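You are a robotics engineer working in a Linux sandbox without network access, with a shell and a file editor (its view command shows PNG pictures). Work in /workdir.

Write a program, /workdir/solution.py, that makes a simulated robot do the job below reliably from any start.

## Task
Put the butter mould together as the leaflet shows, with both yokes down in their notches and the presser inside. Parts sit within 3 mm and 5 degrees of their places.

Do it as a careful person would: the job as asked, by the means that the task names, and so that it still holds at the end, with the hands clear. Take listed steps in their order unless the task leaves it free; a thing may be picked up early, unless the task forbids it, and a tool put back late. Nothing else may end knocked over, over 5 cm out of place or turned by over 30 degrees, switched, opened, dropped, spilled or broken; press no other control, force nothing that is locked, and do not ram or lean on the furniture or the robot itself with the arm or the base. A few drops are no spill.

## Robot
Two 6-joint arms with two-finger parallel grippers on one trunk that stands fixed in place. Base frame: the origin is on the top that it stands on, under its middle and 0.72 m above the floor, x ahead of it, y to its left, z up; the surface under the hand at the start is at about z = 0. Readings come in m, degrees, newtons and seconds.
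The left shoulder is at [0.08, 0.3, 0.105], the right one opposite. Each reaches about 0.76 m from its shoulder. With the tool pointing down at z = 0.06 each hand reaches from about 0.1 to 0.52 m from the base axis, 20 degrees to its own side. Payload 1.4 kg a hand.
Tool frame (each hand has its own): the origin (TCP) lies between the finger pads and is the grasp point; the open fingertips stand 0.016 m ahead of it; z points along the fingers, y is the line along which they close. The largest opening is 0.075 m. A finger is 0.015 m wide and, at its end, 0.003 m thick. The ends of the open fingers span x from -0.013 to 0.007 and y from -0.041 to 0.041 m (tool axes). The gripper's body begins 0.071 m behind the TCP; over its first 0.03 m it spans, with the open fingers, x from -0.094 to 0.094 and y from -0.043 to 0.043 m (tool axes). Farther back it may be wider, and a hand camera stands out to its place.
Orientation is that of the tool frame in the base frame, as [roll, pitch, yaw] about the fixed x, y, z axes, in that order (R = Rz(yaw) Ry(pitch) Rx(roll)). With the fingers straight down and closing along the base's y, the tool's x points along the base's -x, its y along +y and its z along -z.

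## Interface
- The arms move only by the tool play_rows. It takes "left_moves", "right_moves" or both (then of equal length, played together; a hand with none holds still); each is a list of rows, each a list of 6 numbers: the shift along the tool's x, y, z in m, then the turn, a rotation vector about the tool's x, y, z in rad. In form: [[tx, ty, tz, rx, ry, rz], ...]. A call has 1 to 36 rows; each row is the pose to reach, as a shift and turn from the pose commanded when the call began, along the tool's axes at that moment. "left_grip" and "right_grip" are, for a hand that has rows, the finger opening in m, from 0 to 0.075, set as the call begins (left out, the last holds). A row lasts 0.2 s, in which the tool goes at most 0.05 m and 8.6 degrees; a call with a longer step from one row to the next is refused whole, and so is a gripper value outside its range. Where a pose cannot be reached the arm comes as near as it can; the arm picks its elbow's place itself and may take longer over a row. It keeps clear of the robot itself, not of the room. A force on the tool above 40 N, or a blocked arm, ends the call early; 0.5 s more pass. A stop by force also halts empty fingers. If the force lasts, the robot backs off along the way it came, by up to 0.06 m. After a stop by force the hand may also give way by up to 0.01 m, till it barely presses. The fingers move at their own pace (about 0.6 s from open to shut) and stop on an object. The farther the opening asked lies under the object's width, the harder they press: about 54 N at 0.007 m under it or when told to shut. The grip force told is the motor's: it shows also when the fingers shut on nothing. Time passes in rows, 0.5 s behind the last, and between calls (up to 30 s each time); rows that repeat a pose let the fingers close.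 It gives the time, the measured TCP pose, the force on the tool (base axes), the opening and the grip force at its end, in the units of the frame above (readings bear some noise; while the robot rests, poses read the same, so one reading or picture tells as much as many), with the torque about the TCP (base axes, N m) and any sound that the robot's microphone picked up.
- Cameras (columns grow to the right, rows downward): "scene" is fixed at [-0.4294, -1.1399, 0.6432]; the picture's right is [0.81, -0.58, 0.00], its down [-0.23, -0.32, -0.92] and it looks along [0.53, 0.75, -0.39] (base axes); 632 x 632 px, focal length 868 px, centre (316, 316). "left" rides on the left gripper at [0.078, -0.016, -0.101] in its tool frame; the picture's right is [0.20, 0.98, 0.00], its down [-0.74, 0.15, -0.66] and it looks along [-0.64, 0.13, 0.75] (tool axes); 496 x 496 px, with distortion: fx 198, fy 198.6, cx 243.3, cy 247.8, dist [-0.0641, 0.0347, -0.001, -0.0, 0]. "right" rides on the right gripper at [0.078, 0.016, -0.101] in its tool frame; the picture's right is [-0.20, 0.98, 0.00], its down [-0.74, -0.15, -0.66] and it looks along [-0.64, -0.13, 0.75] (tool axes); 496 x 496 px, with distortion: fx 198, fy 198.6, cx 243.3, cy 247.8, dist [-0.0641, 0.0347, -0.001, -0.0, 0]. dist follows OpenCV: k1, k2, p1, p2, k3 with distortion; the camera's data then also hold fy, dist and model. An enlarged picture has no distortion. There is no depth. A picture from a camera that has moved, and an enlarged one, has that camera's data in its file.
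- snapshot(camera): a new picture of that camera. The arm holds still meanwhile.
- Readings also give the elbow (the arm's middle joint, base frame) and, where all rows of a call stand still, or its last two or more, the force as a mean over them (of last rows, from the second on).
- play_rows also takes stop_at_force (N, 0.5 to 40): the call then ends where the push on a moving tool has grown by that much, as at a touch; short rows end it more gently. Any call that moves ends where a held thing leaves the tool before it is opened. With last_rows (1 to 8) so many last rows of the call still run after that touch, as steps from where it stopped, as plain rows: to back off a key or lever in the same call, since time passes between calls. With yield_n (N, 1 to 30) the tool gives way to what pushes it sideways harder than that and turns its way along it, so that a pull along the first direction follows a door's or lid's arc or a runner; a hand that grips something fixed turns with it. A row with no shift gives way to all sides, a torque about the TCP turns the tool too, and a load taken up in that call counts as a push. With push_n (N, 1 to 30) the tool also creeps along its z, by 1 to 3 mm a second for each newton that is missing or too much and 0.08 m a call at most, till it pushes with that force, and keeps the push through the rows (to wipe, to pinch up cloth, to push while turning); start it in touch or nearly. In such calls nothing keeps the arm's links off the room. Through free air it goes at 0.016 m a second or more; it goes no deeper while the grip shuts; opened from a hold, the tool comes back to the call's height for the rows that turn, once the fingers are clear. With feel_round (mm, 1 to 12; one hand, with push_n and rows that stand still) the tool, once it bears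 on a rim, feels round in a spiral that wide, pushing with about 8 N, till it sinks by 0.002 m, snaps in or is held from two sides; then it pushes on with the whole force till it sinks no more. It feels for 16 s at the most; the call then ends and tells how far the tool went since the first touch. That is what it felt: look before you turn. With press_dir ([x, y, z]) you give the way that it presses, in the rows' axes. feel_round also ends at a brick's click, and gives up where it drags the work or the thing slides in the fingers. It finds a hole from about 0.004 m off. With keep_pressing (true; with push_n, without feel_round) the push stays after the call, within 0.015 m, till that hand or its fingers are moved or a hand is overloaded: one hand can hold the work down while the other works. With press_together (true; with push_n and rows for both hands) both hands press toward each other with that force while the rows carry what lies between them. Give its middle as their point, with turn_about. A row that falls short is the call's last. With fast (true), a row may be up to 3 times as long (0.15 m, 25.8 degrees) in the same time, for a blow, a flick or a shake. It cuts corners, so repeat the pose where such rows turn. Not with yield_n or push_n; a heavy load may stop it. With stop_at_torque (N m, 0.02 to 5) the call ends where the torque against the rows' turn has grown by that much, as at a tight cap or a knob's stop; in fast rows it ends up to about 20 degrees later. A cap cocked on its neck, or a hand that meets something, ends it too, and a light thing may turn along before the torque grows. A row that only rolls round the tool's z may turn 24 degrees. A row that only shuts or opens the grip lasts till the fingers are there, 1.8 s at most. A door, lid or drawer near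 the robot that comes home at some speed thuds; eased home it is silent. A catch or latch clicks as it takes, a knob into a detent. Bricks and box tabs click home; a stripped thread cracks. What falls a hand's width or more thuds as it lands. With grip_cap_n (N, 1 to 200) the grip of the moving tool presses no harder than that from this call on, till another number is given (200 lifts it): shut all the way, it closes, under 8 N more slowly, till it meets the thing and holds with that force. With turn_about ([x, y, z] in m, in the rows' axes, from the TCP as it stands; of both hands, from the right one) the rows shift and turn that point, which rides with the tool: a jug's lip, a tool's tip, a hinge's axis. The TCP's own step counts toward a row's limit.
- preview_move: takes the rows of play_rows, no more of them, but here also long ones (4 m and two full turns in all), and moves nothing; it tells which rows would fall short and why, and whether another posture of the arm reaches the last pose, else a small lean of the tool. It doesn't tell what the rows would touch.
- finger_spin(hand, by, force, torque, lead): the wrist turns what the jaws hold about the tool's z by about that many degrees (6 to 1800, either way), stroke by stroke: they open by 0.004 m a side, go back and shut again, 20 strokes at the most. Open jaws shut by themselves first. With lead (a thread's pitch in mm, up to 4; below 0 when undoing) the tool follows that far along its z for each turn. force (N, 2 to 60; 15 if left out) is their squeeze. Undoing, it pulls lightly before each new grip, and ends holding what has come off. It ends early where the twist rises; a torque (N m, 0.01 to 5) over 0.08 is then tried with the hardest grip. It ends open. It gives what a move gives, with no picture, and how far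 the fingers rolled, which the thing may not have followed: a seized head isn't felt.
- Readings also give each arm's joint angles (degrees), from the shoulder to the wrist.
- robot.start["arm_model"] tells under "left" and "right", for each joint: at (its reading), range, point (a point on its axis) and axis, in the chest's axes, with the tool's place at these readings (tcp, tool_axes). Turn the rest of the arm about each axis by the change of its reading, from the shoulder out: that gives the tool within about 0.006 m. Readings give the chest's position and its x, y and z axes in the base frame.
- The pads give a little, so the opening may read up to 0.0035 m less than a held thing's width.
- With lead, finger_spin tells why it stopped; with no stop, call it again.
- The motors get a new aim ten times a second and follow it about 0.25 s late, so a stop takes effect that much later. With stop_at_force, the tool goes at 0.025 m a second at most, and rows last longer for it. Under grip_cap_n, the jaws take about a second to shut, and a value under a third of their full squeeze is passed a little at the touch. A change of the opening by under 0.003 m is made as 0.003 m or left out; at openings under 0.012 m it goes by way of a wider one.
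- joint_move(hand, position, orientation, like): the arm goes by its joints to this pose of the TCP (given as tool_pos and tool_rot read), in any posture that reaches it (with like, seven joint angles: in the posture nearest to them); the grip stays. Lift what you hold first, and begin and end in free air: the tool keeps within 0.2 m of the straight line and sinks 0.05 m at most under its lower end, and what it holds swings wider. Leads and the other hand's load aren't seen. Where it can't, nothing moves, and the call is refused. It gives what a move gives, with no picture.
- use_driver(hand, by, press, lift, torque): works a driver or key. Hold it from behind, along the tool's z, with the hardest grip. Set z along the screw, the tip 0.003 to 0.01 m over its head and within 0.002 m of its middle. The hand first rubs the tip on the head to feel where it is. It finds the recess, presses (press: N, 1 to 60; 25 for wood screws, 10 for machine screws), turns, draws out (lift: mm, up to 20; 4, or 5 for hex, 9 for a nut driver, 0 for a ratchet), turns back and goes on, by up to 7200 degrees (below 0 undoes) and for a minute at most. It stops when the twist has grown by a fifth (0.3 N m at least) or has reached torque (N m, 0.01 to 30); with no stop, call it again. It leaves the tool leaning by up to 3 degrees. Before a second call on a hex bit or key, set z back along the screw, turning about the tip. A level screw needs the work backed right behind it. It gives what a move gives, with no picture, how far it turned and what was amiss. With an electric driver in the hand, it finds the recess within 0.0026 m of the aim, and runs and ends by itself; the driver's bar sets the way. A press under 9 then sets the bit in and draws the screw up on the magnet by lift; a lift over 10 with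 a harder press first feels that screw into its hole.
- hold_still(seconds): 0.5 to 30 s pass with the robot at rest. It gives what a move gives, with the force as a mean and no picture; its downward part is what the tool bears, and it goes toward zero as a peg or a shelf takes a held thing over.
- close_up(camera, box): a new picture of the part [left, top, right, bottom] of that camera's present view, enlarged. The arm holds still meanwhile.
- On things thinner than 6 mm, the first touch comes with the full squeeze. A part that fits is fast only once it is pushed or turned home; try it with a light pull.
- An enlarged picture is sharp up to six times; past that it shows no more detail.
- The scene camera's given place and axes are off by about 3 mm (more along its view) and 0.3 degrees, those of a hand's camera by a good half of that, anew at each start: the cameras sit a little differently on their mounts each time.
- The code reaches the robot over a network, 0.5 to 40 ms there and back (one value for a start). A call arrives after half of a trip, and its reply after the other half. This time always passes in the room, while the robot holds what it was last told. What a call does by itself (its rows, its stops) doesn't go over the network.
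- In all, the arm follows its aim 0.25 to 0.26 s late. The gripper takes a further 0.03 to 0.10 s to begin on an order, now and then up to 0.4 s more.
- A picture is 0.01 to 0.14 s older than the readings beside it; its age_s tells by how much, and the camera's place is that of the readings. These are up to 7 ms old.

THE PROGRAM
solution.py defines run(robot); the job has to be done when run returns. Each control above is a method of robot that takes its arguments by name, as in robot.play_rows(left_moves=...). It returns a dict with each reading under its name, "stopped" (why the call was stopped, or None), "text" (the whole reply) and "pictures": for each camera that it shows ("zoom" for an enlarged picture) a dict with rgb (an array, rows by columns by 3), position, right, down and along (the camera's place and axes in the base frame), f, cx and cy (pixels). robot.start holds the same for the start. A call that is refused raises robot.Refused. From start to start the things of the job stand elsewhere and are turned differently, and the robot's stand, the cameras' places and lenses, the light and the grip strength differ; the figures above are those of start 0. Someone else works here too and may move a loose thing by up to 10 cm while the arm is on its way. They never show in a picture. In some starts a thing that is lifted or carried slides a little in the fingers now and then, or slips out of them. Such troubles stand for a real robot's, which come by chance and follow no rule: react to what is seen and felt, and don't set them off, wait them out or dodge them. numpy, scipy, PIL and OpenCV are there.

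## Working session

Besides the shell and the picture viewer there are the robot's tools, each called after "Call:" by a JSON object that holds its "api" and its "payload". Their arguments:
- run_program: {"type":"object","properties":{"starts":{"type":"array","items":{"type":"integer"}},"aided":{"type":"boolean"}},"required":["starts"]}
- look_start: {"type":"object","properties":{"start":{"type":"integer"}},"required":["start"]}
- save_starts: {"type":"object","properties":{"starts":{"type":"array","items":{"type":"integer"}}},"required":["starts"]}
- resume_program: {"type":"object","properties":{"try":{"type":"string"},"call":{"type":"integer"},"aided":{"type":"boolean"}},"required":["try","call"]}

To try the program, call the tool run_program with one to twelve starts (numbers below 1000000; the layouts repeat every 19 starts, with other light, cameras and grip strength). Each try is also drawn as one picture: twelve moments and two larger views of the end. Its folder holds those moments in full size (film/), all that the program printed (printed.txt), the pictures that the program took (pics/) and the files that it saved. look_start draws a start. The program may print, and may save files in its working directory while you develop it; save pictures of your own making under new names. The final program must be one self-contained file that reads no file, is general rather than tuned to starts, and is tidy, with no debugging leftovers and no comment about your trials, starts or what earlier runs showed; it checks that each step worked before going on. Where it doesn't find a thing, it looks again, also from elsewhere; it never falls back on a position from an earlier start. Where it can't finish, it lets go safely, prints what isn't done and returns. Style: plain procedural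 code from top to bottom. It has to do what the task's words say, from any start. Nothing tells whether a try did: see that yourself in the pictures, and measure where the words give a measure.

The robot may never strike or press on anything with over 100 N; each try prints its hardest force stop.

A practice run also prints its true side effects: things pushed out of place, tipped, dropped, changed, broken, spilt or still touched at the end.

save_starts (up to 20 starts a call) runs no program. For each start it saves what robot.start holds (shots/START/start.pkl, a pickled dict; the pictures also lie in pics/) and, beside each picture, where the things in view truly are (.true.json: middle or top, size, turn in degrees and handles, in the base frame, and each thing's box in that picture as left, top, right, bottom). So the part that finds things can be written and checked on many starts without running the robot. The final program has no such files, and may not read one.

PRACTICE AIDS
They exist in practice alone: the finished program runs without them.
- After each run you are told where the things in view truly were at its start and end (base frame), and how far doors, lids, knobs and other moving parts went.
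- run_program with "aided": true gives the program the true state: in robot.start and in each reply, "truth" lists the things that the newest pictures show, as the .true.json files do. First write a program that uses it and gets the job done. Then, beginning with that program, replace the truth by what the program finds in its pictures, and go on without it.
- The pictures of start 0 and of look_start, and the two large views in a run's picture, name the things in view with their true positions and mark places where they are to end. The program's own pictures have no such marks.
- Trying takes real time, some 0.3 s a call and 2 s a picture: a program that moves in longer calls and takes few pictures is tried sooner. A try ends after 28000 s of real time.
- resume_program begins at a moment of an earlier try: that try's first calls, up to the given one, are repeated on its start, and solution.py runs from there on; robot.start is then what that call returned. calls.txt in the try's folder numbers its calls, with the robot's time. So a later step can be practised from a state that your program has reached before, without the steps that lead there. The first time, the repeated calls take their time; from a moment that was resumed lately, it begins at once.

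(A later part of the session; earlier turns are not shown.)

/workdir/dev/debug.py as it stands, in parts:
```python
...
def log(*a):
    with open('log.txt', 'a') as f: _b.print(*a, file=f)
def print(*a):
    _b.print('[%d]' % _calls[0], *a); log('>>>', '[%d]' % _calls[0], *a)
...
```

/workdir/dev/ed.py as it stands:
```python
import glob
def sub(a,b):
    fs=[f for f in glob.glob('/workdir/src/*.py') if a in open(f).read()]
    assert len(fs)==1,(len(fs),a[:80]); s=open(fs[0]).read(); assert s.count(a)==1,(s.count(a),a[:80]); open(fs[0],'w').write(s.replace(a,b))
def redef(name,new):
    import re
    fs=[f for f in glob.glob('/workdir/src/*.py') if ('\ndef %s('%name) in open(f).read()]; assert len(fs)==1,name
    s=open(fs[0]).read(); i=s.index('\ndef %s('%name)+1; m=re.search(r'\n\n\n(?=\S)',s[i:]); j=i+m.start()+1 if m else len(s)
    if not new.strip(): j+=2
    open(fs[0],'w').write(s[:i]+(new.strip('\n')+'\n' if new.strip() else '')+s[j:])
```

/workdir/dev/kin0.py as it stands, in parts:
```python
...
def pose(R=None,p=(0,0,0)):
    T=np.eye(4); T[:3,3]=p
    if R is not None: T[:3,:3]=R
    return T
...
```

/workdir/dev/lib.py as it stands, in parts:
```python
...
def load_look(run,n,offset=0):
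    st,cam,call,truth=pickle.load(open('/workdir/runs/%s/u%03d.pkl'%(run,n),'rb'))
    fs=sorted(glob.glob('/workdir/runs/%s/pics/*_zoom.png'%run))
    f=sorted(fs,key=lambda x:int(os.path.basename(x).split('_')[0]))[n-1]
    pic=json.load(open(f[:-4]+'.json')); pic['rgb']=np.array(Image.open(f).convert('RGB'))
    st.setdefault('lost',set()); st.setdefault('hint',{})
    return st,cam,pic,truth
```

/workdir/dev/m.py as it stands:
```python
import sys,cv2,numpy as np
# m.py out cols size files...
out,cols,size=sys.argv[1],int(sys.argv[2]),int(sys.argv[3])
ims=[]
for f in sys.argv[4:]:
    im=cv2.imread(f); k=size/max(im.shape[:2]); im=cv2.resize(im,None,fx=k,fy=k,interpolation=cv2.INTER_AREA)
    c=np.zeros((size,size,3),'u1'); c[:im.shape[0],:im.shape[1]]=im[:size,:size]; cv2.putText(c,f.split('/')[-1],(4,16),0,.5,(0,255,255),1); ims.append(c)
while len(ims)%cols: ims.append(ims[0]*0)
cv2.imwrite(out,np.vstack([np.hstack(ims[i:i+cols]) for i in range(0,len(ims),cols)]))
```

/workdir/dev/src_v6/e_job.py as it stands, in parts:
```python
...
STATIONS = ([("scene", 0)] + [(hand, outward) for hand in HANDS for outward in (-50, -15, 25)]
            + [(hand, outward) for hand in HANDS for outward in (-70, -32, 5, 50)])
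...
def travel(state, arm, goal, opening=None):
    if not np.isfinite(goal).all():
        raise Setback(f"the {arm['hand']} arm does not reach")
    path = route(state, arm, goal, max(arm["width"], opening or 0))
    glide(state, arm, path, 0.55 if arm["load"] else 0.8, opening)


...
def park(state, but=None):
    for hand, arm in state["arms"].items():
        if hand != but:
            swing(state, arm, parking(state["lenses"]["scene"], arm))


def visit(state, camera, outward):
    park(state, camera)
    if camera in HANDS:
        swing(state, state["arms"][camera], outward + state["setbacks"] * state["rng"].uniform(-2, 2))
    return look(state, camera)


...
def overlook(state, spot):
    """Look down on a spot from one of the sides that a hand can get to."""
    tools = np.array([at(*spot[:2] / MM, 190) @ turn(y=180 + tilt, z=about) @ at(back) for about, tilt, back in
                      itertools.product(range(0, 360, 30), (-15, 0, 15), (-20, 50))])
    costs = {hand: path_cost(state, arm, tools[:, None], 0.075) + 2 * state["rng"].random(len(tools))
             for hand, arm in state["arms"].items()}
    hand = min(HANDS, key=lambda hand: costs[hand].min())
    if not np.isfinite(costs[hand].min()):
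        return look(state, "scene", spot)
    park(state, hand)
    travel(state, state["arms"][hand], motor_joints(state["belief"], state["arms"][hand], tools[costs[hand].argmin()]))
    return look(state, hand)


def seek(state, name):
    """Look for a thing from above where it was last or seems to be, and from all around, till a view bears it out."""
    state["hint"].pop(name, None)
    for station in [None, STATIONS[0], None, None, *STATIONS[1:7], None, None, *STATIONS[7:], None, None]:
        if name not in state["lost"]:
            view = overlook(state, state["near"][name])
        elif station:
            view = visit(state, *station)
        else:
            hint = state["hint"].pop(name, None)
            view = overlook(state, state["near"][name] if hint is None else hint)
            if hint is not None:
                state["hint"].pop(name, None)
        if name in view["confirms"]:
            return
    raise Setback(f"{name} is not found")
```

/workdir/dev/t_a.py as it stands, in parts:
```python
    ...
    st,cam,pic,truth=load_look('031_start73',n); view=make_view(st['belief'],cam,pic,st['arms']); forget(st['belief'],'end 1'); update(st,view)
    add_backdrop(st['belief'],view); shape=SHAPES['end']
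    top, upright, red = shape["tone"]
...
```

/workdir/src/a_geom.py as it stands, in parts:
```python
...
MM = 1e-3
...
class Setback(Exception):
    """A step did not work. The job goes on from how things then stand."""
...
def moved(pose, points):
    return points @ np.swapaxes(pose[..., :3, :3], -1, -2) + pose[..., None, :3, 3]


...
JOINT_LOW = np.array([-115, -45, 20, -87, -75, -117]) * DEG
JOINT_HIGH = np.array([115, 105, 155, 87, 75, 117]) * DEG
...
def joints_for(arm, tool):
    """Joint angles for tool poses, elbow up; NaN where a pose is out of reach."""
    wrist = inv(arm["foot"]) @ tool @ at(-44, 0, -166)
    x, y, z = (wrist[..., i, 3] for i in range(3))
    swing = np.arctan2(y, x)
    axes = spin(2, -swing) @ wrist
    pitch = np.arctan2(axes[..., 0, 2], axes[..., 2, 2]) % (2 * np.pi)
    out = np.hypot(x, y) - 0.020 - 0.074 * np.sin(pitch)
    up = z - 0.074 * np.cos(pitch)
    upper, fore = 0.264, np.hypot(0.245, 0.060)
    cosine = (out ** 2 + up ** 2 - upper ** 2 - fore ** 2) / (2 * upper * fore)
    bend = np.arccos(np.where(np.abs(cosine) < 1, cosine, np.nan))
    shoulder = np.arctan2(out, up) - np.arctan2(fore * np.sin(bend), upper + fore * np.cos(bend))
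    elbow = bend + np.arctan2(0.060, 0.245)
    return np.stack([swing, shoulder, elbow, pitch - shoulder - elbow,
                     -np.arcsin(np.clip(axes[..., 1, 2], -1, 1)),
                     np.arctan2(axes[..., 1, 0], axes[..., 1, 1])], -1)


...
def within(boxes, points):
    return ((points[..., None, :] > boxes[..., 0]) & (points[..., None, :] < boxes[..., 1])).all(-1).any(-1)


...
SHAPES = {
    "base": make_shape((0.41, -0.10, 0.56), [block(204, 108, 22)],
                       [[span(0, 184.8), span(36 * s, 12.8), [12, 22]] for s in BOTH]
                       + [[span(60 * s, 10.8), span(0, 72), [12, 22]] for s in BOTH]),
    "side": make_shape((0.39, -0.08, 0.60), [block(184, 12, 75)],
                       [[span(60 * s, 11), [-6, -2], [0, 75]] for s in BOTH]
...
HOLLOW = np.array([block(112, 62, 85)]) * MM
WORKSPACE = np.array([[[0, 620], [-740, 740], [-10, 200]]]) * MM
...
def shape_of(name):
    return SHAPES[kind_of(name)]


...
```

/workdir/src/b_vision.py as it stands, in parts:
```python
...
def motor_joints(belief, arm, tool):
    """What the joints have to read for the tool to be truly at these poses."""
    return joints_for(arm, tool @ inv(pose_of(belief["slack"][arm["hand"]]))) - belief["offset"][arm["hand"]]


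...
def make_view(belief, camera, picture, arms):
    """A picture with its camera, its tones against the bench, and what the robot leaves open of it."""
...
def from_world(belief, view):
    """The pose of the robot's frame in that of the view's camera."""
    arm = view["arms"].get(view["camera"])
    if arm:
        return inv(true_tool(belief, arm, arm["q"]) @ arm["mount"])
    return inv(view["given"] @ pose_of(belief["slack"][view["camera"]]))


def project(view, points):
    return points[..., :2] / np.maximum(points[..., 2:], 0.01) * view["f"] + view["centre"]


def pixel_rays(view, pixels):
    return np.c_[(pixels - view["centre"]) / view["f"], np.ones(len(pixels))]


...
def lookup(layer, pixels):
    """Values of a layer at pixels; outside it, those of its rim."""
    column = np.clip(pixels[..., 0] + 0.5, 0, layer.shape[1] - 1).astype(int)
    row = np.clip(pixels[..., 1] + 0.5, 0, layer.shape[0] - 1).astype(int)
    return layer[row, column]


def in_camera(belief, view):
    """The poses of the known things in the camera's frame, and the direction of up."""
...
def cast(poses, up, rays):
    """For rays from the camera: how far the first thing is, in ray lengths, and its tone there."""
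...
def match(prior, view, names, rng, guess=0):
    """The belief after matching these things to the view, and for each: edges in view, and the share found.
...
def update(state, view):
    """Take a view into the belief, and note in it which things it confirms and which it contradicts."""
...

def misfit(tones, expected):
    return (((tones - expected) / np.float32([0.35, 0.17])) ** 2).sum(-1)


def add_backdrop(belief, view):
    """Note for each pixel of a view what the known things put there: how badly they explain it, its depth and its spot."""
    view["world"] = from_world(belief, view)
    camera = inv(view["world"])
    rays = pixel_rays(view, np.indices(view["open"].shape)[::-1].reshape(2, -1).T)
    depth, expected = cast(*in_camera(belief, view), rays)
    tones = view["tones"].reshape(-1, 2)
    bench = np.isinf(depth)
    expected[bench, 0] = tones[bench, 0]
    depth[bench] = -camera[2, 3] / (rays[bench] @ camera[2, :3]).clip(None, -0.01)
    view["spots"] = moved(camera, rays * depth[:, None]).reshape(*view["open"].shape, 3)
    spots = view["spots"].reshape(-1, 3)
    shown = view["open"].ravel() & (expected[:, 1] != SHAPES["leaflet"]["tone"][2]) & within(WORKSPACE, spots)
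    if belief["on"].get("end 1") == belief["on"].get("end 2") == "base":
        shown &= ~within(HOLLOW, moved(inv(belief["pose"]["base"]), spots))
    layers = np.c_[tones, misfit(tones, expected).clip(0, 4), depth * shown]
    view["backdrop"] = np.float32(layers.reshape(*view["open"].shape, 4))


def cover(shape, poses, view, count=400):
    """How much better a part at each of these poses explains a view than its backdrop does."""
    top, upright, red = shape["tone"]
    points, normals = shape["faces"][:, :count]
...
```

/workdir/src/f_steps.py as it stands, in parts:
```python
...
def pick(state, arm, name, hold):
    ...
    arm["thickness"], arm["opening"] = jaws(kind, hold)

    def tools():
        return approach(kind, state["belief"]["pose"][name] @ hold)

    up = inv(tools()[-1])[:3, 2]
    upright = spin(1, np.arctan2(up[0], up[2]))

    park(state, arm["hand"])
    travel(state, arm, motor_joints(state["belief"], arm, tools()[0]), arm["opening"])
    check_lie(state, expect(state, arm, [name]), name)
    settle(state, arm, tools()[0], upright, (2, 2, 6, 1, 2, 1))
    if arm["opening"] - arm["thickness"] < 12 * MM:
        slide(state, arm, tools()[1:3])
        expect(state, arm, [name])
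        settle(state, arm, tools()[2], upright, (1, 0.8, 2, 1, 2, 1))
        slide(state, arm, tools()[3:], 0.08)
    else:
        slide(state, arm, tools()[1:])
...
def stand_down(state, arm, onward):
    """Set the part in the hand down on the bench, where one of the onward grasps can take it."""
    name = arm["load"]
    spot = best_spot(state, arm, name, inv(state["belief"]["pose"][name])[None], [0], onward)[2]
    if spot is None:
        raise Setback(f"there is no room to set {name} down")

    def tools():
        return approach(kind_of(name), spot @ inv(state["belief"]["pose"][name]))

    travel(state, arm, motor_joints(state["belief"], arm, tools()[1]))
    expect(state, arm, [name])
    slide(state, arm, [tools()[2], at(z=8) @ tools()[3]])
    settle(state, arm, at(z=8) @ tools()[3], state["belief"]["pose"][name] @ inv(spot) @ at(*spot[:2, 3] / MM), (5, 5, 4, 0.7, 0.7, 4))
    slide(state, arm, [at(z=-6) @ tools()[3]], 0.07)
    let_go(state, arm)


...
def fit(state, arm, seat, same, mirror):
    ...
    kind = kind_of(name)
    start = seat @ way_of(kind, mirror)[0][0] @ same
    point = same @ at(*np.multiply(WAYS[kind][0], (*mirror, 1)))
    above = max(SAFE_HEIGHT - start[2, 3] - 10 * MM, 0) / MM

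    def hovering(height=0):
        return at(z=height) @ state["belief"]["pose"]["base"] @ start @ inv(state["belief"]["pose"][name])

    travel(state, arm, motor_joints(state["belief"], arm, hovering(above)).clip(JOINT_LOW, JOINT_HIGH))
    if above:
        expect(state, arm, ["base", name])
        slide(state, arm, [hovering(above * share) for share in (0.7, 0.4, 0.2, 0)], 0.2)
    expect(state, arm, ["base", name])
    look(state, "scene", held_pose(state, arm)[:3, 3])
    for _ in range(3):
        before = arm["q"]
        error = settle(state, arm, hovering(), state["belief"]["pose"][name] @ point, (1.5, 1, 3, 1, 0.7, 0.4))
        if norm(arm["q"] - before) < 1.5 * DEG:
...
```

View /workdir/dev/a.png

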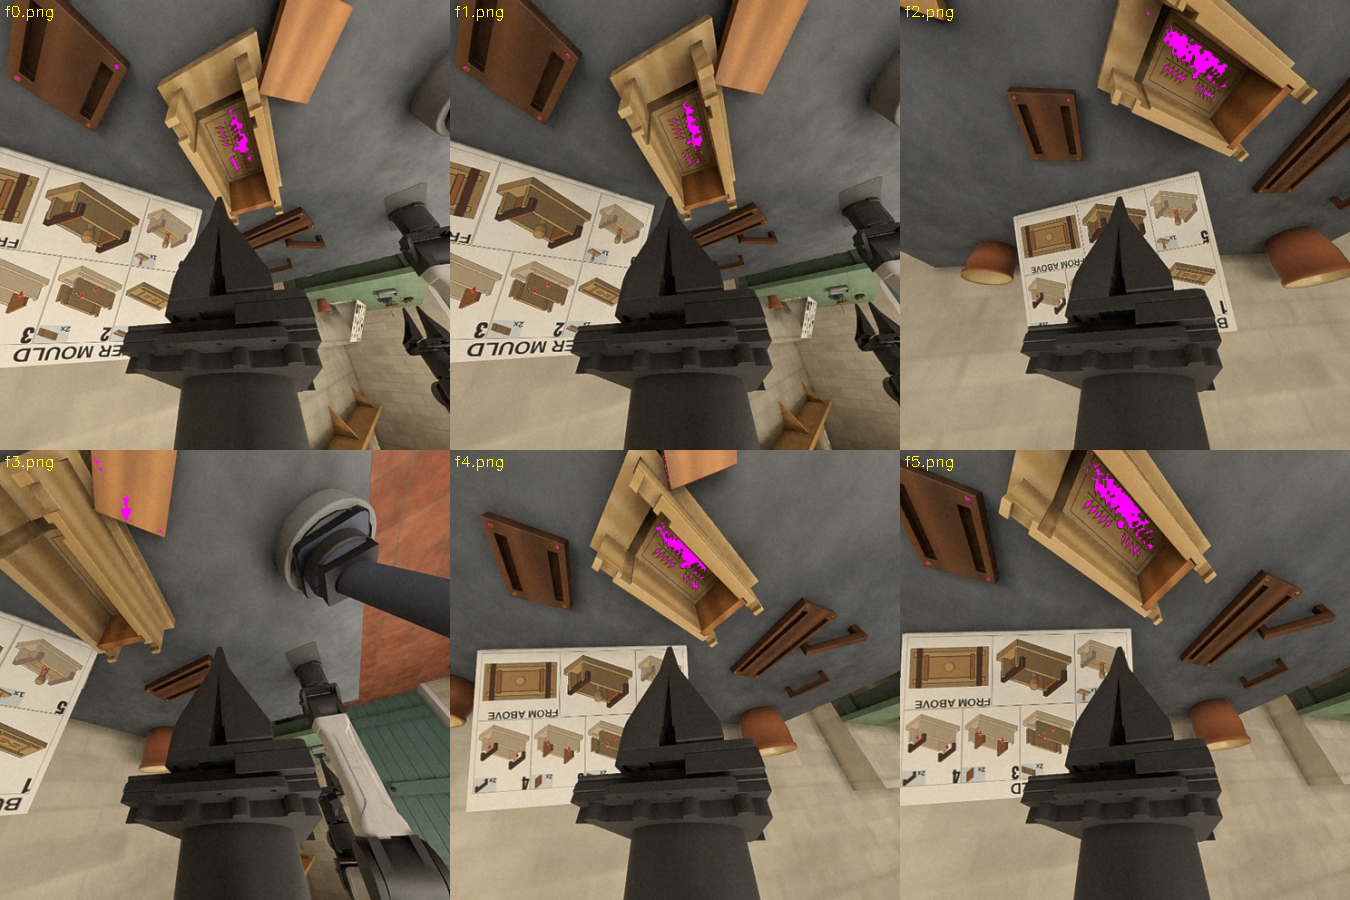

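```bash
cd /workdir; cat > dev/t_tone2.py <<'E'
exec(open('/workdir/dev/lib.py').read())
import re
for run in sorted(glob.glob('/workdir/runs/03[01]_start*')+glob.glob('/workdir/runs/029_start*')):
    L=open(run+'/log.txt').read().split('\n'); run=os.path.basename(run)
    for i,l in enumerate(L):
        m=re.match(r'\s+FOUND (\w+( \d)?) ',l)
        if not m: continue
        name=m.group(1)
        ns=[int(re.match(r'\s+look (\d+)',x).group(1)) for x in L[i:i+12] if re.match(r'\s+look (\d+)',x)][1:3]
        for n in ns[:2]:
            try: st,cam,pic,truth=load_look(run,n)
            except Exception as e: continue
            if name not in st['belief']['pose'] or st['belief']['on'][name]: continue
            view=make_view(st['belief'],cam,pic,st['arms']); update(st,view)
            poses,up=in_camera(st['belief'],view)
            pts,nr=shape_of(name)['faces']; P=moved(poses[name],pts); N=nr@poses[name][:3,:3].T
            reach,tone=cast(poses,up,P)
            px=project(view,P)
            ok=(np.abs(reach-1)<0.01)&lookup(view['open'],px)&((N*P).sum(1)<0)
            out=[]
            for lo,hi in((.8,1.01),(.3,.8),(-.3,.3)):
                k=ok&(N@up>lo)&(N@up<=hi)
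                out.append('%s'%np.median(lookup(view['tones'],px[k]),0) if k.sum()>12 else '-')
            print(run,name,cam,'tilt %.0f'%np.degrees(np.arccos(st['belief']['pose'][name][2,2].clip(-1,1))),out)
E
python3 dev/t_tone2.py | sort -k2,2 -s | cut -c1-130
```

```text
030_start61 end 1 right tilt 84 ['[0.17 0.85]', '-', '-']
030_start61 end 1 right tilt 85 ['[0.13 0.92]', '-', '[-0.22  0.79]']
030_start61 end 1 right tilt 90 ['[0.12 0.92]', '-', '[-0.    0.65]']
030_start61 end 1 right tilt 90 ['[0.01 0.96]', '-', '[-0.53  0.87]']
030_start61 end 1 right tilt 87 ['[0.13 0.92]', '-', '-']
030_start61 end 1 right tilt 90 ['[0.   0.97]', '-', '[-0.25  0.87]']
030_start62 end 2 right tilt 90 ['[-0.02  0.94]', '-', '[-0.12  0.84]']
030_start62 end 2 right tilt 90 ['[-0.   0.8]', '-', '[-0.46  0.85]']
030_start62 end 2 right tilt 90 ['[0.1  0.94]', '-', '[-0.04  0.8 ]']
030_start62 end 2 right tilt 90 ['-', '-', '[-0.02  0.84]']
030_start63 end 2 scene tilt 90 ['[-0.05  1.01]', '-', '[-0.32  0.96]']
030_start63 end 2 right tilt 90 ['[0.15 0.7 ]', '-', '-']
030_start63 end 2 scene tilt 90 ['[-0.1   1.01]', '-', '[-0.43  0.95]']
030_start63 end 2 right tilt 91 ['[-0.04  0.68]', '-', '[-0.5   0.57]']
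030_start64 end 2 right tilt 90 ['[0.08 0.95]', '-', '[-0.22  0.76]']
030_start64 end 2 right tilt 90 ['[0.05 0.85]', '-', '[-0.67  0.7 ]']
030_start64 end 2 right tilt 90 ['[-0.05  0.93]', '-', '[-0.58  0.71]']
030_start64 end 2 right tilt 90 ['[-0.14  0.91]', '-', '-']
030_start65 end 1 left tilt 90 ['[0.26 0.8 ]', '-', '[-0.25  0.94]']
030_start65 end 1 right tilt 90 ['[0.19 0.77]', '-', '[0.01 0.18]']
030_start65 end 1 left tilt 63 ['[-0.11  0.88]', '[-0.38  0.77]', '-']
030_start65 end 1 right tilt 62 ['-', '-', '-']
030_start65 end 1 right tilt 90 ['[0.13 0.94]', '-', '[-0.08  0.68]']
030_start65 end 1 right tilt 90 ['[-0.47  0.89]', '-', '[-0.6  0.5]']
030_start66 end 1 right tilt 74 ['[0.06 0.96]', '-', '[-0.44  0.72]']
030_start66 end 1 right tilt 74 ['[0.07 0.91]', '-', '[-0.63  0.9 ]']
030_start66 end 1 right tilt 94 ['[0.09 0.82]', '-', '-']
030_start66 end 1 right tilt 91 ['[0.03 0.95]', '-', '[-0.6  0.9]']
030_start67 end 1 scene tilt 90 ['[0.04 0.93]', '-', '[-0.36  0.78]']
030_start67 end 1 right tilt 90 ['[0.23 0.66]', '-', '[-0.47  0.63]']
030_start67 end 1 scene tilt 90 ['[-0.05  0.93]', '-', '[-0.38  0.86]']
030_start67 end 1 right tilt 91 ['[-0.06  0.79]', '-', '-']
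030_start68 end 2 scene tilt 90 ['[0.02 0.87]', '-', '[-0.59  0.83]']
030_start68 end 2 right tilt 90 ['-', '-', '-']
031_start69 end 1 right tilt 0 ['[0.13 0.93]', '-', '[-0.09  0.78]']
031_start69 end 1 right tilt 0 ['[-0.03  0.87]', '-', '[-0.32  0.7 ]']
031_start70 end 1 right tilt 89 ['[0.12 0.91]', '-', '-']
031_start70 end 1 right tilt 90 ['[0.12 0.91]', '-', '-']
031_start71 end 2 right tilt 77 ['[0.   0.94]', '-', '[-0.64  0.85]']
031_start71 end 2 right tilt 77 ['[-0.12  0.94]', '-', '-']
031_start72 end 1 right tilt 88 ['[0.09 0.94]', '-', '[-0.18  0.73]']
031_start72 end 1 right tilt 91 ['[0.01 0.88]', '-', '[-0.64  0.91]']
031_start73 end 1 left tilt 99 ['[0.26 0.7 ]', '-', '[-0.32  0.66]']
031_start73 end 1 left tilt 98 ['[0.24 0.76]', '-', '-']
031_start73 end 1 scene tilt 90 ['[0.19 0.89]', '-', '[-0.43  0.86]']
031_start73 end 1 right tilt 90 ['[-0.13  0.9 ]', '-', '-']
031_start74 end 1 right tilt 90 ['[0.03 0.94]', '-', '[-0.26  0.69]']
031_start74 end 1 right tilt 90 ['[-0.17  0.94]', '-', '[-0.43  0.75]']
031_start75 end 2 right tilt 87 ['[0.18 0.85]', '-', '-']
031_start75 end 2 right tilt 89 ['[0.18 0.87]', '-', '-']
031_start76 end 2 right tilt 90 ['[0.1  0.95]', '-', '[-0.27  0.67]']
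031_start76 end 2 right tilt 90 ['[-0.03  0.94]', '-', '[-0.47  0.69]']
031_start76 end 2 right tilt 90 ['[0.09 0.95]', '-', '[-0.22  0.85]']
031_start76 end 2 right tilt 90 ['[0.02 0.88]', '-', '[-0.59  0.81]']
029_start42 presser right tilt 109 ['[0.42 0.6 ]', '-', '[0.31 0.6 ]']
029_start42 presser right tilt 108 ['[0.39 0.6 ]', '-', '-']
029_start42 presser right tilt 109 ['[0.54 0.58]', '[0.06 0.59]', '[-0.02  0.61]']
029_start42 presser right tilt 109 ['[0.52 0.58]', '-', '[0.3  0.62]']
030_start61 presser right tilt 0 ['[0.42 0.67]', '-', '[0.4  0.61]']
030_start61 presser right tilt 0 ['[0.32 0.68]', '-', '[0.23 0.64]']
030_start62 presser right tilt 0 ['[0.43 0.63]', '-', '[0.4  0.59]']
030_start62 presser right tilt 0 ['[0.47 0.6 ]', '-', '[0.36 0.61]']
030_start63 presser right tilt 38 ['-', '[0.28 0.63]', '[0.24 0.66]']
030_start63 presser right tilt 101 ['[0.32 0.68]', '-', '[0.25 0.63]']
030_start63 presser right tilt 101 ['[0.32 0.68]', '-', '[0.25 0.63]']
030_start63 presser right tilt 101 ['[0.37 0.69]', '-', '[0.31 0.62]']
030_start63 presser right tilt 102 ['[0.33 0.68]', '-', '[0.24 0.63]']
030_start63 presser right tilt 101 ['[0.41 0.66]', '-', '[0.35 0.63]']
030_start63 presser right tilt 28 ['[0.3  0.63]', '-', '-']
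030_start63 presser right tilt 28 ['[0.3  0.62]', '-', '-']
030_start63 presser right tilt 100 ['[0.32 0.68]', '-', '[0.3  0.61]']
030_start63 presser right tilt 101 ['[0.33 0.68]', '-', '[0.31 0.63]']
030_start63 presser right tilt 101 ['[0.27 0.68]', '-', '[0.24 0.64]']
030_start63 presser right tilt 101 ['[0.32 0.68]', '-', '[0.28 0.63]']
030_start63 presser right tilt 101 ['[0.36 0.65]', '-', '[0.32 0.6 ]']
030_start63 presser right tilt 101 ['[0.34 0.65]', '-', '[0.3 0.6]']
030_start63 presser right tilt 101 ['[0.34 0.68]', '-', '[0.35 0.62]']
030_start63 presser right tilt 101 ['[0.32 0.67]', '-', '[0.33 0.62]']
030_start63 presser right tilt 101 ['[0.33 0.66]', '-', '[0.26 0.61]']
030_start63 presser right tilt 101 ['[0.39 0.67]', '-', '[0.39 0.64]']
030_start63 presser right tilt 101 ['[0.32 0.65]', '-', '[0.32 0.57]']
030_start63 presser right tilt 101 ['[0.38 0.61]', '-', '[-0.32  0.59]']
030_start63 presser right tilt 102 ['[0.33 0.69]', '-', '[0.33 0.62]']
030_start63 presser right tilt 101 ['[0.38 0.67]', '-', '[0.35 0.63]']
030_start63 presser right tilt 101 ['[0.34 0.67]', '-', '[0.3  0.64]']
030_start63 presser right tilt 101 ['[0.44 0.67]', '-', '[0.45 0.64]']
030_start63 presser right tilt 101 ['[0.34 0.66]', '-', '[0.29 0.62]']
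030_start63 presser right tilt 101 ['[0.38 0.63]', '-', '[0.18 0.64]']
030_start63 presser right tilt 101 ['[0.36 0.66]', '-', '[0.31 0.63]']
030_start63 presser right tilt 101 ['[0.4  0.67]', '-', '[0.38 0.63]']
030_start63 presser right tilt 101 ['[0.39 0.66]', '-', '[0.3  0.63]']
030_start63 presser right tilt 101 ['[0.47 0.55]', '-', '[-0.17  0.67]']
030_start63 presser right tilt 100 ['[0.37 0.66]', '-', '[0.23 0.65]']
030_start63 presser right tilt 100 ['[0.37 0.62]', '-', '[0.12 0.6 ]']
030_start63 presser right tilt 101 ['[0.42 0.64]', '-', '[0.27 0.62]']
030_start63 presser right tilt 101 ['[0.4  0.54]', '-', '[-0.29  0.61]']
030_start63 presser right tilt 101 ['[0.39 0.66]', '-', '[0.17 0.63]']
030_start63 presser right tilt 101 ['[0.14 0.68]', '-', '[0.04 0.65]']
030_start63 presser right tilt 101 ['[0.42 0.58]', '-', '[0.13 0.64]']
030_start63 presser right tilt 101 ['[0.32 0.68]', '-', '[0.12 0.62]']
030_start64 presser right tilt 101 ['[0.33 0.64]', '-', '[-0.01  0.66]']
030_start64 presser right tilt 101 ['[0.33 0.62]', '-', '[0.28 0.59]']
030_start64 presser right tilt 101 ['[0.34 0.64]', '-', '[-0.02  0.66]']
030_start64 presser right tilt 101 ['[0.42 0.6 ]', '-', '[0.29 0.6 ]']
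030_start64 presser right tilt 102 ['[0.35 0.65]', '-', '[0.02 0.66]']
030_start64 presser right tilt 101 ['[0.21 0.64]', '-', '[-0.13  0.67]']
030_start66 presser right tilt 0 ['[0.37 0.65]', '-', '[0.27 0.62]']
030_start66 presser right tilt 0 ['[0.31 0.7 ]', '-', '[-0.03  0.67]']
030_start67 presser right tilt 0 ['[0.25 0.66]', '-', '-']
030_start67 presser right tilt 0 ['[0.37 0.67]', '-', '[0.07 0.63]']
031_start69 presser right tilt 0 ['[0.39 0.62]', '-', '[0.33 0.59]']
031_start69 presser right tilt 0 ['[0.39 0.64]', '-', '[0.23 0.61]']
031_start70 presser right tilt 2 ['[0.31 0.65]', '-', '[0.04 0.66]']
031_start70 presser right tilt 1 ['[0.37 0.68]', '-', '[0.18 0.61]']
031_start71 presser right tilt 0 ['[0.31 0.68]', '-', '[0.02 0.64]']
031_start71 presser right tilt 0 ['[0.35 0.68]', '-', '[0.22 0.65]']
031_start72 presser right tilt 10 ['[0.39 0.66]', '-', '[0.29 0.66]']
031_start72 presser right tilt 10 ['[0.36 0.68]', '-', '[0.29 0.6 ]']
031_start73 presser right tilt 1 ['[0.39 0.67]', '-', '[0.28 0.65]']
031_start73 presser right tilt 1 ['[0.34 0.68]', '-', '[0.24 0.61]']
031_start74 presser right tilt 0 ['[0.31 0.67]', '-', '[0.02 0.63]']
031_start74 presser right tilt 0 ['[0.36 0.67]', '-', '[0.17 0.63]']
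031_start76 presser right tilt 1 ['[0.33 0.68]', '-', '[0.15 0.63]']
031_start76 presser right tilt 0 ['[0.39 0.67]', '-', '[0.24 0.63]']
030_start61 side 1 scene tilt 90 ['[0.41 0.56]', '-', '[-0.01  0.56]']
030_start61 side 1 left tilt 90 ['[0.36 0.58]', '-', '[0.06 0.59]']
030_start61 side 2 left tilt 9 ['[0.33 0.61]', '-', '[0.04 0.65]']
030_start61 side 2 left tilt 9 ['-', '-', '-']
030_start61 side 1 left tilt 89 ['[0.42 0.59]', '-', '-']
030_start61 side 1 right tilt 89 ['[0.57 0.55]', '-', '-']
030_start62 side 1 left tilt 90 ['[0.5  0.56]', '-', '-']
030_start62 side 1 left tilt 90 ['[0.49 0.56]', '-', '-']
030_start62 side 1 left tilt 90 ['[0.51 0.53]', '-', '[0.23 0.56]']
030_start62 side 1 left tilt 90 ['-', '-', '-']
030_start63 side 1 left tilt 90 ['[0.39 0.61]', '-', '-']
030_start63 side 1 right tilt 90 ['[0.51 0.51]', '-', '-']
030_start63 side 1 right tilt 105 ['[0.43 0.56]', '-', '-']
030_start63 side 1 right tilt 105 ['[0.32 0.62]', '-', '[-0.5   0.54]']
030_start64 side 1 right tilt 91 ['[0.4 0.6]', '-', '[-0.02  0.55]']
030_start64 side 1 right tilt 91 ['[0.6  0.54]', '-', '-']
030_start64 side 1 left tilt 97 ['[0.52 0.57]', '-', '[-0.24  0.64]']
030_start64 side 1 right tilt 98 ['[0.14 0.64]', '-', '[-0.34  0.57]']
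030_start65 side 2 left tilt 9 ['[0.44 0.52]', '-', '[-0.    0.57]']
030_start65 side 2 right tilt 9 ['[0.35 0.53]', '-', '-']
030_start65 side 2 left tilt 90 ['[0.5  0.54]', '-', '[0.23 0.55]']
030_start65 side 2 left tilt 90 ['[0.37 0.57]', '-', '[-0.    0.64]']
030_start66 side 1 left tilt 107 ['[0.39 0.58]', '-', '-']
030_start66 side 1 left tilt 107 ['[0.28 0.61]', '-', '[0.06 0.59]']
030_start66 side 1 left tilt 104 ['[0.4  0.59]', '-', '[0.19 0.58]']
030_start66 side 1 left tilt 104 ['[0.41 0.58]', '-', '[0.   0.61]']
030_start67 side 2 right tilt 90 ['[0.51 0.56]', '-', '-']
030_start67 side 2 right tilt 90 ['[0.3  0.59]', '-', '[0.04 0.47]']
030_start67 side 2 right tilt 90 ['[0.56 0.54]', '-', '-']
030_start67 side 2 right tilt 90 ['[0.48 0.56]', '-', '[-0.21  0.55]']
030_start68 side 2 right tilt 90 ['[0.5  0.53]', '-', '[0.21 0.55]']
030_start68 side 2 right tilt 90 ['[0.55 0.52]', '-', '[-0.2   0.54]']
030_start68 side 2 left tilt 90 ['[0.51 0.54]', '-', '[0.21 0.51]']
030_start68 side 2 left tilt 90 ['[0.51 0.53]', '-', '[-0.24  0.49]']
030_start61 yoke 2 left tilt 0 ['[-0.22  0.61]', '-', '[-0.26  0.38]']
030_start61 yoke 2 right tilt 0 ['[-0.4   0.57]', '-', '[-0.39  0.57]']
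030_start62 yoke 2 left tilt 90 ['[-0.37  0.75]', '-', '[-0.6   0.56]']
030_start62 yoke 2 left tilt 90 ['[-0.3   0.77]', '-', '[-0.61  0.6 ]']
030_start62 yoke 2 left tilt 90 ['[-0.38  0.75]', '-', '[-0.57  0.55]']
030_start62 yoke 2 left tilt 90 ['[-0.33  0.72]', '-', '[-0.7   0.63]']
030_start62 yoke 2 left tilt 180 ['[-0.52  0.75]', '-', '[-0.67  0.51]']
030_start62 yoke 2 left tilt 180 ['[-0.54  0.72]', '-', '[-0.69  0.64]']
030_start62 yoke 2 left tilt 178 ['-', '-', '[-0.7   0.63]']
030_start63 yoke 2 left tilt 90 ['[-0.31  0.74]', '-', '[-0.53  0.6 ]']
030_start63 yoke 2 left tilt 90 ['[-0.2   0.64]', '-', '[-0.9   0.61]']
030_start63 yoke 2 left tilt 90 ['[-0.29  0.72]', '-', '[-0.63  0.48]']
030_start63 yoke 2 left tilt 90 ['[-0.37  0.73]', '-', '[-0.71  0.61]']
030_start63 yoke 2 scene tilt 89 ['[-0.32  0.76]', '-', '[-0.93  0.65]']
030_start63 yoke 2 left tilt 90 ['[-0.3   0.67]', '-', '[-0.66  0.62]']
030_start63 yoke 2 right tilt 86 ['[-0.28  0.69]', '-', '[-0.56  0.45]']
030_start63 yoke 2 right tilt 88 ['[-0.4   0.79]', '-', '[-0.76  0.64]']
030_start63 yoke 2 right tilt 90 ['[-0.28  0.74]', '-', '[-0.59  0.51]']
030_start63 yoke 2 scene tilt 90 ['[-0.28  0.78]', '-', '[-0.57  0.58]']
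030_start63 yoke 2 right tilt 90 ['[0.05 0.37]', '-', '[-1.19  0.59]']
030_start63 yoke 2 right tilt 136 ['-', '[-0.3   0.63]', '[-0.86  0.64]']
030_start63 yoke 2 right tilt 148 ['[-0.68  0.75]', '[-0.4   0.74]', '[-0.78  0.71]']
030_start63 yoke 2 right tilt 148 ['[-0.77  0.81]', '-', '[-0.85  0.67]']
030_start63 yoke 2 right tilt 180 ['[-0.34  0.47]', '-', '[-0.49  0.39]']
030_start63 yoke 2 right tilt 180 ['[-0.48  0.78]', '-', '[-0.65  0.67]']
030_start64 yoke 2 left tilt 0 ['[-0.32  0.69]', '-', '[-0.57  0.56]']
030_start64 yoke 2 left tilt 0 ['[-0.25  0.65]', '-', '[-0.58  0.66]']
030_start66 yoke 2 left tilt 180 ['[-0.28  0.73]', '-', '[-0.49  0.58]']
030_start66 yoke 2 left tilt 180 ['[-0.68  0.74]', '-', '[-0.61  0.6 ]']
030_start66 yoke 2 left tilt 0 ['[-0.45  0.66]', '-', '[-0.97  0.69]']
030_start66 yoke 2 left tilt 0 ['[-0.32  0.51]', '-', '[-1.02  0.65]']
030_start66 yoke 2 left tilt 91 ['[0.01 0.02]', '-', '[-0.14  0.02]']
030_start66 yoke 2 left tilt 91 ['[0.02 0.02]', '-', '[-0.14  0.02]']
030_start66 yoke 2 scene tilt 89 ['-', '-', '-']
030_start66 yoke 2 right tilt 90 ['[-0.27  0.56]', '-', '[-0.69  0.74]']
030_start66 yoke 2 scene tilt 90 ['[-0.42  0.78]', '-', '[-0.62  0.63]']
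030_start66 yoke 2 right tilt 90 ['[-0.32  0.72]', '-', '[-0.72  0.63]']
030_start66 yoke 2 scene tilt 90 ['[-0.37  0.75]', '-', '[-0.75  0.56]']
030_start66 yoke 2 right tilt 90 ['[-0.27  0.6 ]', '-', '[-0.99  0.58]']
030_start66 yoke 2 scene tilt 179 ['[-0.49  0.7 ]', '-', '[-0.65  0.62]']
030_start66 yoke 2 right tilt 179 ['[-0.35  0.63]', '-', '[-0.68  0.66]']
030_start67 yoke 1 right tilt 180 ['[-0.3   0.53]', '-', '[-0.34  0.33]']
030_start67 yoke 1 right tilt 180 ['-', '-', '[-0.83  0.46]']
030_start67 yoke 1 right tilt 180 ['[-0.37  0.72]', '-', '[-0.48  0.49]']
030_start67 yoke 1 right tilt 180 ['[-0.37  0.67]', '-', '[-0.51  0.66]']
031_start69 yoke 1 left tilt 90 ['[-0.35  0.7 ]', '-', '[-0.73  0.51]']
031_start69 yoke 1 left tilt 90 ['[-0.33  0.69]', '-', '[-0.76  0.59]']
031_start70 yoke 2 left tilt 90 ['[-0.34  0.77]', '-', '[-0.66  0.57]']
031_start70 yoke 2 left tilt 90 ['-', '-', '-']
031_start71 yoke 2 left tilt 97 ['[-0.36  0.76]', '-', '[-0.61  0.69]']
031_start71 yoke 2 right tilt 97 ['[-0.32  0.59]', '-', '[-0.76  0.54]']
031_start72 yoke 1 left tilt 90 ['[-0.23  0.74]', '-', '[-0.38  0.45]']
031_start72 yoke 1 left tilt 90 ['[-0.46  0.75]', '-', '[-0.7  0.6]']
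031_start73 yoke 2 left tilt 90 ['[-0.27  0.73]', '-', '[-0.53  0.54]']
031_start73 yoke 2 left tilt 90 ['[-0.37  0.77]', '-', '[-0.98  0.62]']
031_start73 yoke 2 left tilt 180 ['[-0.38  0.7 ]', '-', '[-0.44  0.46]']
031_start73 yoke 2 left tilt 180 ['[-0.55  0.67]', '-', '-']
031_start74 yoke 1 left tilt 1 ['[-0.19  0.52]', '-', '[-0.19  0.37]']
031_start74 yoke 1 right tilt 1 ['[-0.31  0.54]', '-', '[-0.29  0.45]']
031_start76 yoke 2 left tilt 90 ['[-0.27  0.72]', '-', '[-0.53  0.59]']
031_start76 yoke 2 left tilt 90 ['[-0.36  0.7 ]', '-', '[-0.71  0.61]']
```

```bash
cd /workdir; cp -r src dev/src_v7; cat > /tmp/e1.py <<'E'
import sys; sys.path.insert(0,'/workdir/dev')
from ed import *
sub('bend = np.arccos(np.where(np.abs(cosine) < 1, cosine, np.nan))','bend = np.arccos(np.where(np.abs(cosine) < 1.03, cosine.clip(-1, 1), np.nan))')
redef('misfit','''def misfit(tones, expected):
    """How far tones are from the expected ones, less what a sheen explains: that makes wood brighter and paler."""
    error = tones - expected
    sheen = (error @ np.float32([0.2, -0.8])).clip(0, 0.18)
    return ((error[..., 0] - sheen) / 0.35) ** 2 + ((error[..., 1] + sheen) / 0.17) ** 2
''')
sub('''def visit(state, camera, outward):''','''def reach(state, arm, tool, opening=None):
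    """With the other arm out of the way, take the tool to a pose."""
    park(state, arm["hand"])
    travel(state, arm, motor_joints(state["belief"], arm, tool).clip(JOINT_LOW, JOINT_HIGH), opening)


def visit(state, camera, outward):''')
sub('''    park(state, hand)
    travel(state, state["arms"][hand], motor_joints(state["belief"], state["arms"][hand], tools[costs[hand].argmin()]))
''','''    reach(state, state["arms"][hand], tools[costs[hand].argmin()])
''')
sub('''    park(state, arm["hand"])
    travel(state, arm, motor_joints(state["belief"], arm, tools()[0]), arm["opening"])
''','''    reach(state, arm, tools()[0], arm["opening"])
''')
sub('''    travel(state, arm, motor_joints(state["belief"], arm, tools()[1]))
''','''    reach(state, arm, tools()[1])
''')
sub('''    park(state, arm["hand"])
    travel(state, arm, motor_joints(state["belief"], arm, tools[0]), 0)
''','''    reach(state, arm, tools[0], 0)
''')
sub('''    travel(state, arm, motor_joints(state["belief"], arm, hovering(above)).clip(JOINT_LOW, JOINT_HIGH))
''','''    reach(state, arm, hovering(above))
''')
redef('seek','''def seek(state, name):
    """Look for a thing from above where it was last or seems to be, and from all around, till a view bears it out."""
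    state["hint"].pop(name, None)
    for count, station in enumerate([None, STATIONS[0], None, None, *STATIONS[1:7], None, None, *STATIONS[7:], None, None]):
        if name not in state["lost"]:
            view = overlook(state, state["near"][name])
        elif station:
            view = visit(state, *station)
        elif name in state["hint"]:
            view = overlook(state, state["hint"][name])
            state["hint"].pop(name)
        else:
            view = overlook(state, state["near"][name] + state["rng"].normal(size=3) * min(count, 4) * 15 * MM)
        if name in view["confirms"]:
            return
    raise Setback(f"{name} is not found")
''')
E
python3 /tmp/e1.py; grep -n "reach\b" src/*.py | grep -v '"""\|Setback\|reach(state' | head -20; python3 dev/t_seek.py 031_start73 "end 1" 48 50 51 56 64 65 | cut -c1-230
```

```text
src/b_vision.py:174:    reach = np.full(len(rays), np.inf)
src/b_vision.py:187:        hit = entry.min(1) < reach[near]
src/b_vision.py:190:        reach[which] = entry.min(1)[hit]
src/b_vision.py:193:            lit *= eye[2] + reach[which] / pace[which, 2] > 15 * MM
src/b_vision.py:196:    return reach, tone
src/b_vision.py:269:def profiles(view, edges, pixels, normals, reach):
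src/b_vision.py:271:    offsets = np.arange(-2 * reach - 1, 2 * reach + 2) / 2
src/b_vision.py:278:    tones = as_tones(np.log(colours.clip(1)) if reach > 5 else colours / colours.mean(1, keepdims=True))
src/b_vision.py:302:    reach = int(min(4 * doubt + 4, 70))
src/b_vision.py:303:    gradient = profiles(view, edges, pixels, normals, reach)
src/b_vision.py:311:        bins = (2 * (tries @ slope.T + reach) + 0.5).clip(0, 4 * reach).astype(int)
src/b_vision.py:320:def nearest_ridges(view, edges, pixels, normals, reach):
src/b_vision.py:322:    gradient = profiles(view, edges, pixels, normals, reach + 1)
src/b_vision.py:323:    offsets = np.arange(-2 * reach - 2, 2 * reach + 3) / 2
src/b_vision.py:324:    worth = ridges(gradient) * gradient.clip(0, 0.15) * np.exp(-(offsets / reach) ** 2)
src/b_vision.py:359:    for step, reach in enumerate((4, 3, 3, 2, 2, 2, 2)):
src/b_vision.py:366:        offset, clear = nearest_ridges(view, edges, pixels, normals, reach)
src/b_vision.py:370:        weight = clear / (1 + (3.5 * offset / reach) ** 2) / (0.4 + 0.1 * edges["fellows"]) / blur ** 4
src/b_vision.py:527:    reach, tone = cast(poses, up, rays)
src/b_vision.py:528:    mine = np.isfinite(reach) & (cast({name: poses[name]}, up, rays)[0] <= reach) & lookup(view["open"], project(view, rays))
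48 right FOUND [11.72  0.22 -1.41] tilt 95/99 ['64/0.81/1.09>1.00/d10', '58/0.86/1.09>0.96/d11', '64/0.81/1.08>0.98/d10', '64/0.81/1.08>0.99/d10', '64/0.81/1.07>0.99/d10', '76/0.76/0.80>0.91/d14', '75/0.76/0.88>0.90/d14', '77/0.77
50 right no ['25/0.96/0.37>0.32/d11', '44/0.86/0.37>0.36/d11', '32/0.97/0.36>0.34/d14', '34/0.97/0.35>0.34/d13', '34/0.97/0.35>0.32/d11', '24/0.96/0.23>0.25/d11', '40/0.95/0.23>0.23/d14', '37/0.97/0.24>0.37/d11', '34/1.00/0.28>0.3
51 right FOUND [  9.57   8.88 -14.91] tilt 96/99 ['49/0.98/0.98>0.94/d17', '53/0.98/0.96>0.97/d20', '55/0.85/0.95>0.90/d10', '53/0.98/0.95>0.97/d18', '53/0.98/0.95>1.03/d19', '60/0.88/0.70>0.84/d16', '60/0.88/0.70>0.83/d14', '59/0
56 right no ['72/0.83/0.52>0.42/d110', '57/0.82/0.50>0.42/d116', '78/0.74/0.50>0.41/d110', '88/0.68/0.49>0.39/d112', '57/0.82/0.49>0.38/d115', '86/0.64/0.42>0.37/d108', '73/0.78/0.40>0.41/d113', '83/0.74/0.43>0.40/d112', '73/0.78/
64 right FOUND [11.96  1.53 -2.18] tilt 94/99 ['43/0.93/1.06>1.01/d12', '43/0.93/1.06>1.01/d12', '43/0.93/1.05>1.01/d12', '43/0.91/1.05>1.02/d12', '43/0.93/1.04>1.01/d12', '48/0.83/0.80>0.90/d16', '45/0.87/0.78>0.94/d17', '47/0.85
65 right no ['81/0.54/0.48>0.39/d112', '79/0.67/0.48>0.40/d114', '70/0.57/0.47>0.46/d113', '76/0.71/0.47>0.42/d112', '84/0.53/0.47>0.36/d107', '75/0.44/0.39>0.38/d110', '70/0.77/0.36>0.35/d110', '72/0.69/0.36>0.36/d114', '72/0.68/
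```

```bash
cd /workdir; cat > /tmp/e2.py <<'E'
import sys; sys.path.insert(0,'/workdir/dev')
from ed import *
redef('add_backdrop','''def add_backdrop(belief, view):
    """Note for each pixel of a view what the known things put there: how badly they explain it, its depth and its spot."""
    view["world"] = from_world(belief, view)
    camera = inv(view["world"])
    rays = pixel_rays(view, np.indices(view["open"].shape)[::-1].reshape(2, -1).T)
    depth, expected = cast(*in_camera(belief, view), rays)
    tones = view["tones"].reshape(-1, 2)
    bench = np.isinf(depth)
    expected[bench, 0] = tones[bench, 0]
    depth[bench] = -camera[2, 3] / (rays[bench] @ camera[2, :3]).clip(None, -0.01)
    spots = moved(camera, rays * depth[:, None])
    shown = view["open"].ravel() & (expected[:, 1] != SHAPES["leaflet"]["tone"][2]) & within(WORKSPACE, spots)
    # Between the sides the wood lies in shadow, and between the ends too it tells nothing.
    if belief["on"].get("side 1") == belief["on"].get("side 2") == "base":
        hollow = within(HOLLOW, moved(inv(belief["pose"]["base"]), spots))
        expected[hollow] = np.c_[np.minimum(expected, tones)[hollow, 0], expected[hollow, 1] + 0.15]
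        if belief["on"].get("end 1") == belief["on"].get("end 2") == "base":
            shown &= ~hollow
    layers = np.c_[tones, misfit(tones, expected).clip(0, 4), depth * shown]
    view["spots"] = spots.reshape(*view["open"].shape, 3)
    view["backdrop"] = np.float32(layers.reshape(*view["open"].shape, 4))
''')
sub('def reach(state, arm, tool, opening=None):','def go_to(state, arm, tool, opening=None):')
E
python3 /tmp/e2.py; sed -i 's/    reach(state, /    go_to(state, /' src/*.py; grep -n "go_to" src/*.py; python3 dev/t_seek.py 031_start73 "end 1" 48 50 51 56 64 65 68 70 | cut -c1-160; cat dev/t_tumble2.py | head -30
```

```text
src/e_job.py:50:def go_to(state, arm, tool, opening=None):
src/e_job.py:92:    go_to(state, state["arms"][hand], tools[costs[hand].argmin()])
src/f_steps.py:68:    go_to(state, arm, tools()[0], arm["opening"])
src/f_steps.py:130:    go_to(state, arm, tools()[1])
src/f_steps.py:144:    go_to(state, arm, tools[0], 0)
src/f_steps.py:233:    go_to(state, arm, hovering(above))
48 right FOUND [  9.76   4.33 -11.99] tilt 90/99 ['64/0.81/1.08>0.99/d10', '64/0.81/1.08>0.98/d10', '58/0.86/1.06>0.95/d11', '65/0.83/1.06>1.04/d16', '64/0.81/1
50 right no ['17/1.00/0.41>0.34/d10', '34/1.00/0.39>0.30/d12', '31/1.00/0.37>0.35/d15', '33/1.00/0.37>0.32/d13', '24/0.96/0.36>0.33/d12', '18/0.94/0.25>0.27/d11
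51 right FOUND [  9.55   9.47 -16.1 ] tilt 97/99 ['53/0.98/0.96>0.97/d20', '52/0.92/0.95>0.98/d16', '49/0.96/0.95>0.94/d17', '53/0.98/0.95>0.97/d20', '49/0.96/0
56 right no []
64 right FOUND [ 6.43 -1.4   7.12] tilt 100/99 ['43/0.93/1.05>1.01/d12', '43/0.93/1.05>1.01/d12', '41/0.98/1.05>0.93/d11', '43/0.93/1.05>1.01/d12', '63/0.97/1.0
65 right no ['22/1.00/0.28>0.26/d17', '25/0.16/0.28>0.18/d8', '15/0.20/0.26>0.22/d16', '14/0.21/0.26>0.21/d15', '18/1.00/0.25>0.21/d18', '23/0.65/0.15>0.22/d19'
68 right FOUND [12.77  5.51 -4.04] tilt 66/99 ['44/1.00/0.36>0.32/d11', '34/0.97/0.35>0.30/d10', '33/1.00/0.34>0.31/d9', '25/0.92/0.32>0.30/d14', '36/1.00/0.32>
70 right no []
__name__ = 'x'; exec(open('/workdir/dev/t_tumble.py').read())
ims = []
for run, k, name, T, st, view in cases(sys.argv[1:]):
    st['trusted'] = set(CAMERAS); update(st, view); B = st['belief']; shape = shape_of(name); mid = shape['middle']
    tb = json.load(open('/workdir/runs/%s/tb.json' % run)) if 0 else None
    t = time.time(); r = tumbled_poses(B, view, name, np.array(T['centre']), st['rng'])
    print(run, k, view['camera'], name, 'tilt', T['tilt'])
    if not r: continue
    out = []
    for p in r[0][:4]:
        for f in FLIPS[kind_of(name)]:
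            pose = p @ mid @ f @ inv(mid); trial = copy.deepcopy(B)
            for rnd in (8, 3):
                put(trial, name, pose, spread(rnd, rnd, rnd, rnd, rnd, rnd, mid))
                tr, seen = match(trial, view, [name], st['rng']); pose = tr['pose'][name]
            out.append((seen[name][1], seen[name][0] / len(shape['points']), tone_share(tr, view, name, shape['bounds']), r[1](pose), pose, tr))
    out.sort(key=lambda o: -o[0] - 0.3 * o[3])
    for sh, c, tone, cov, p, tr in out[:3]:
        print('     share %.2f count %.2f tone %.2f cover %.2f' % (sh, c, tone, cov), (((p @ mid)[:3, 3] - T['centre']) * 1e3).round().astype(int), '%.0f' % np.degrees(np.arccos(p[2, 2].clip(-1, 1))), 'y up %.2f' % p[2, 1], 'low %.0f' % (moved(p, shape['skin'])[:, 2].min() * 1e3))
    if out: cv2.imwrite('/tmp/tb_%s_%d.jpg' % (run, k), overlay(out[0][-1], view, (view['colours'] - 12).clip(0, 255).astype('u1'), 1.5, [name]))
```

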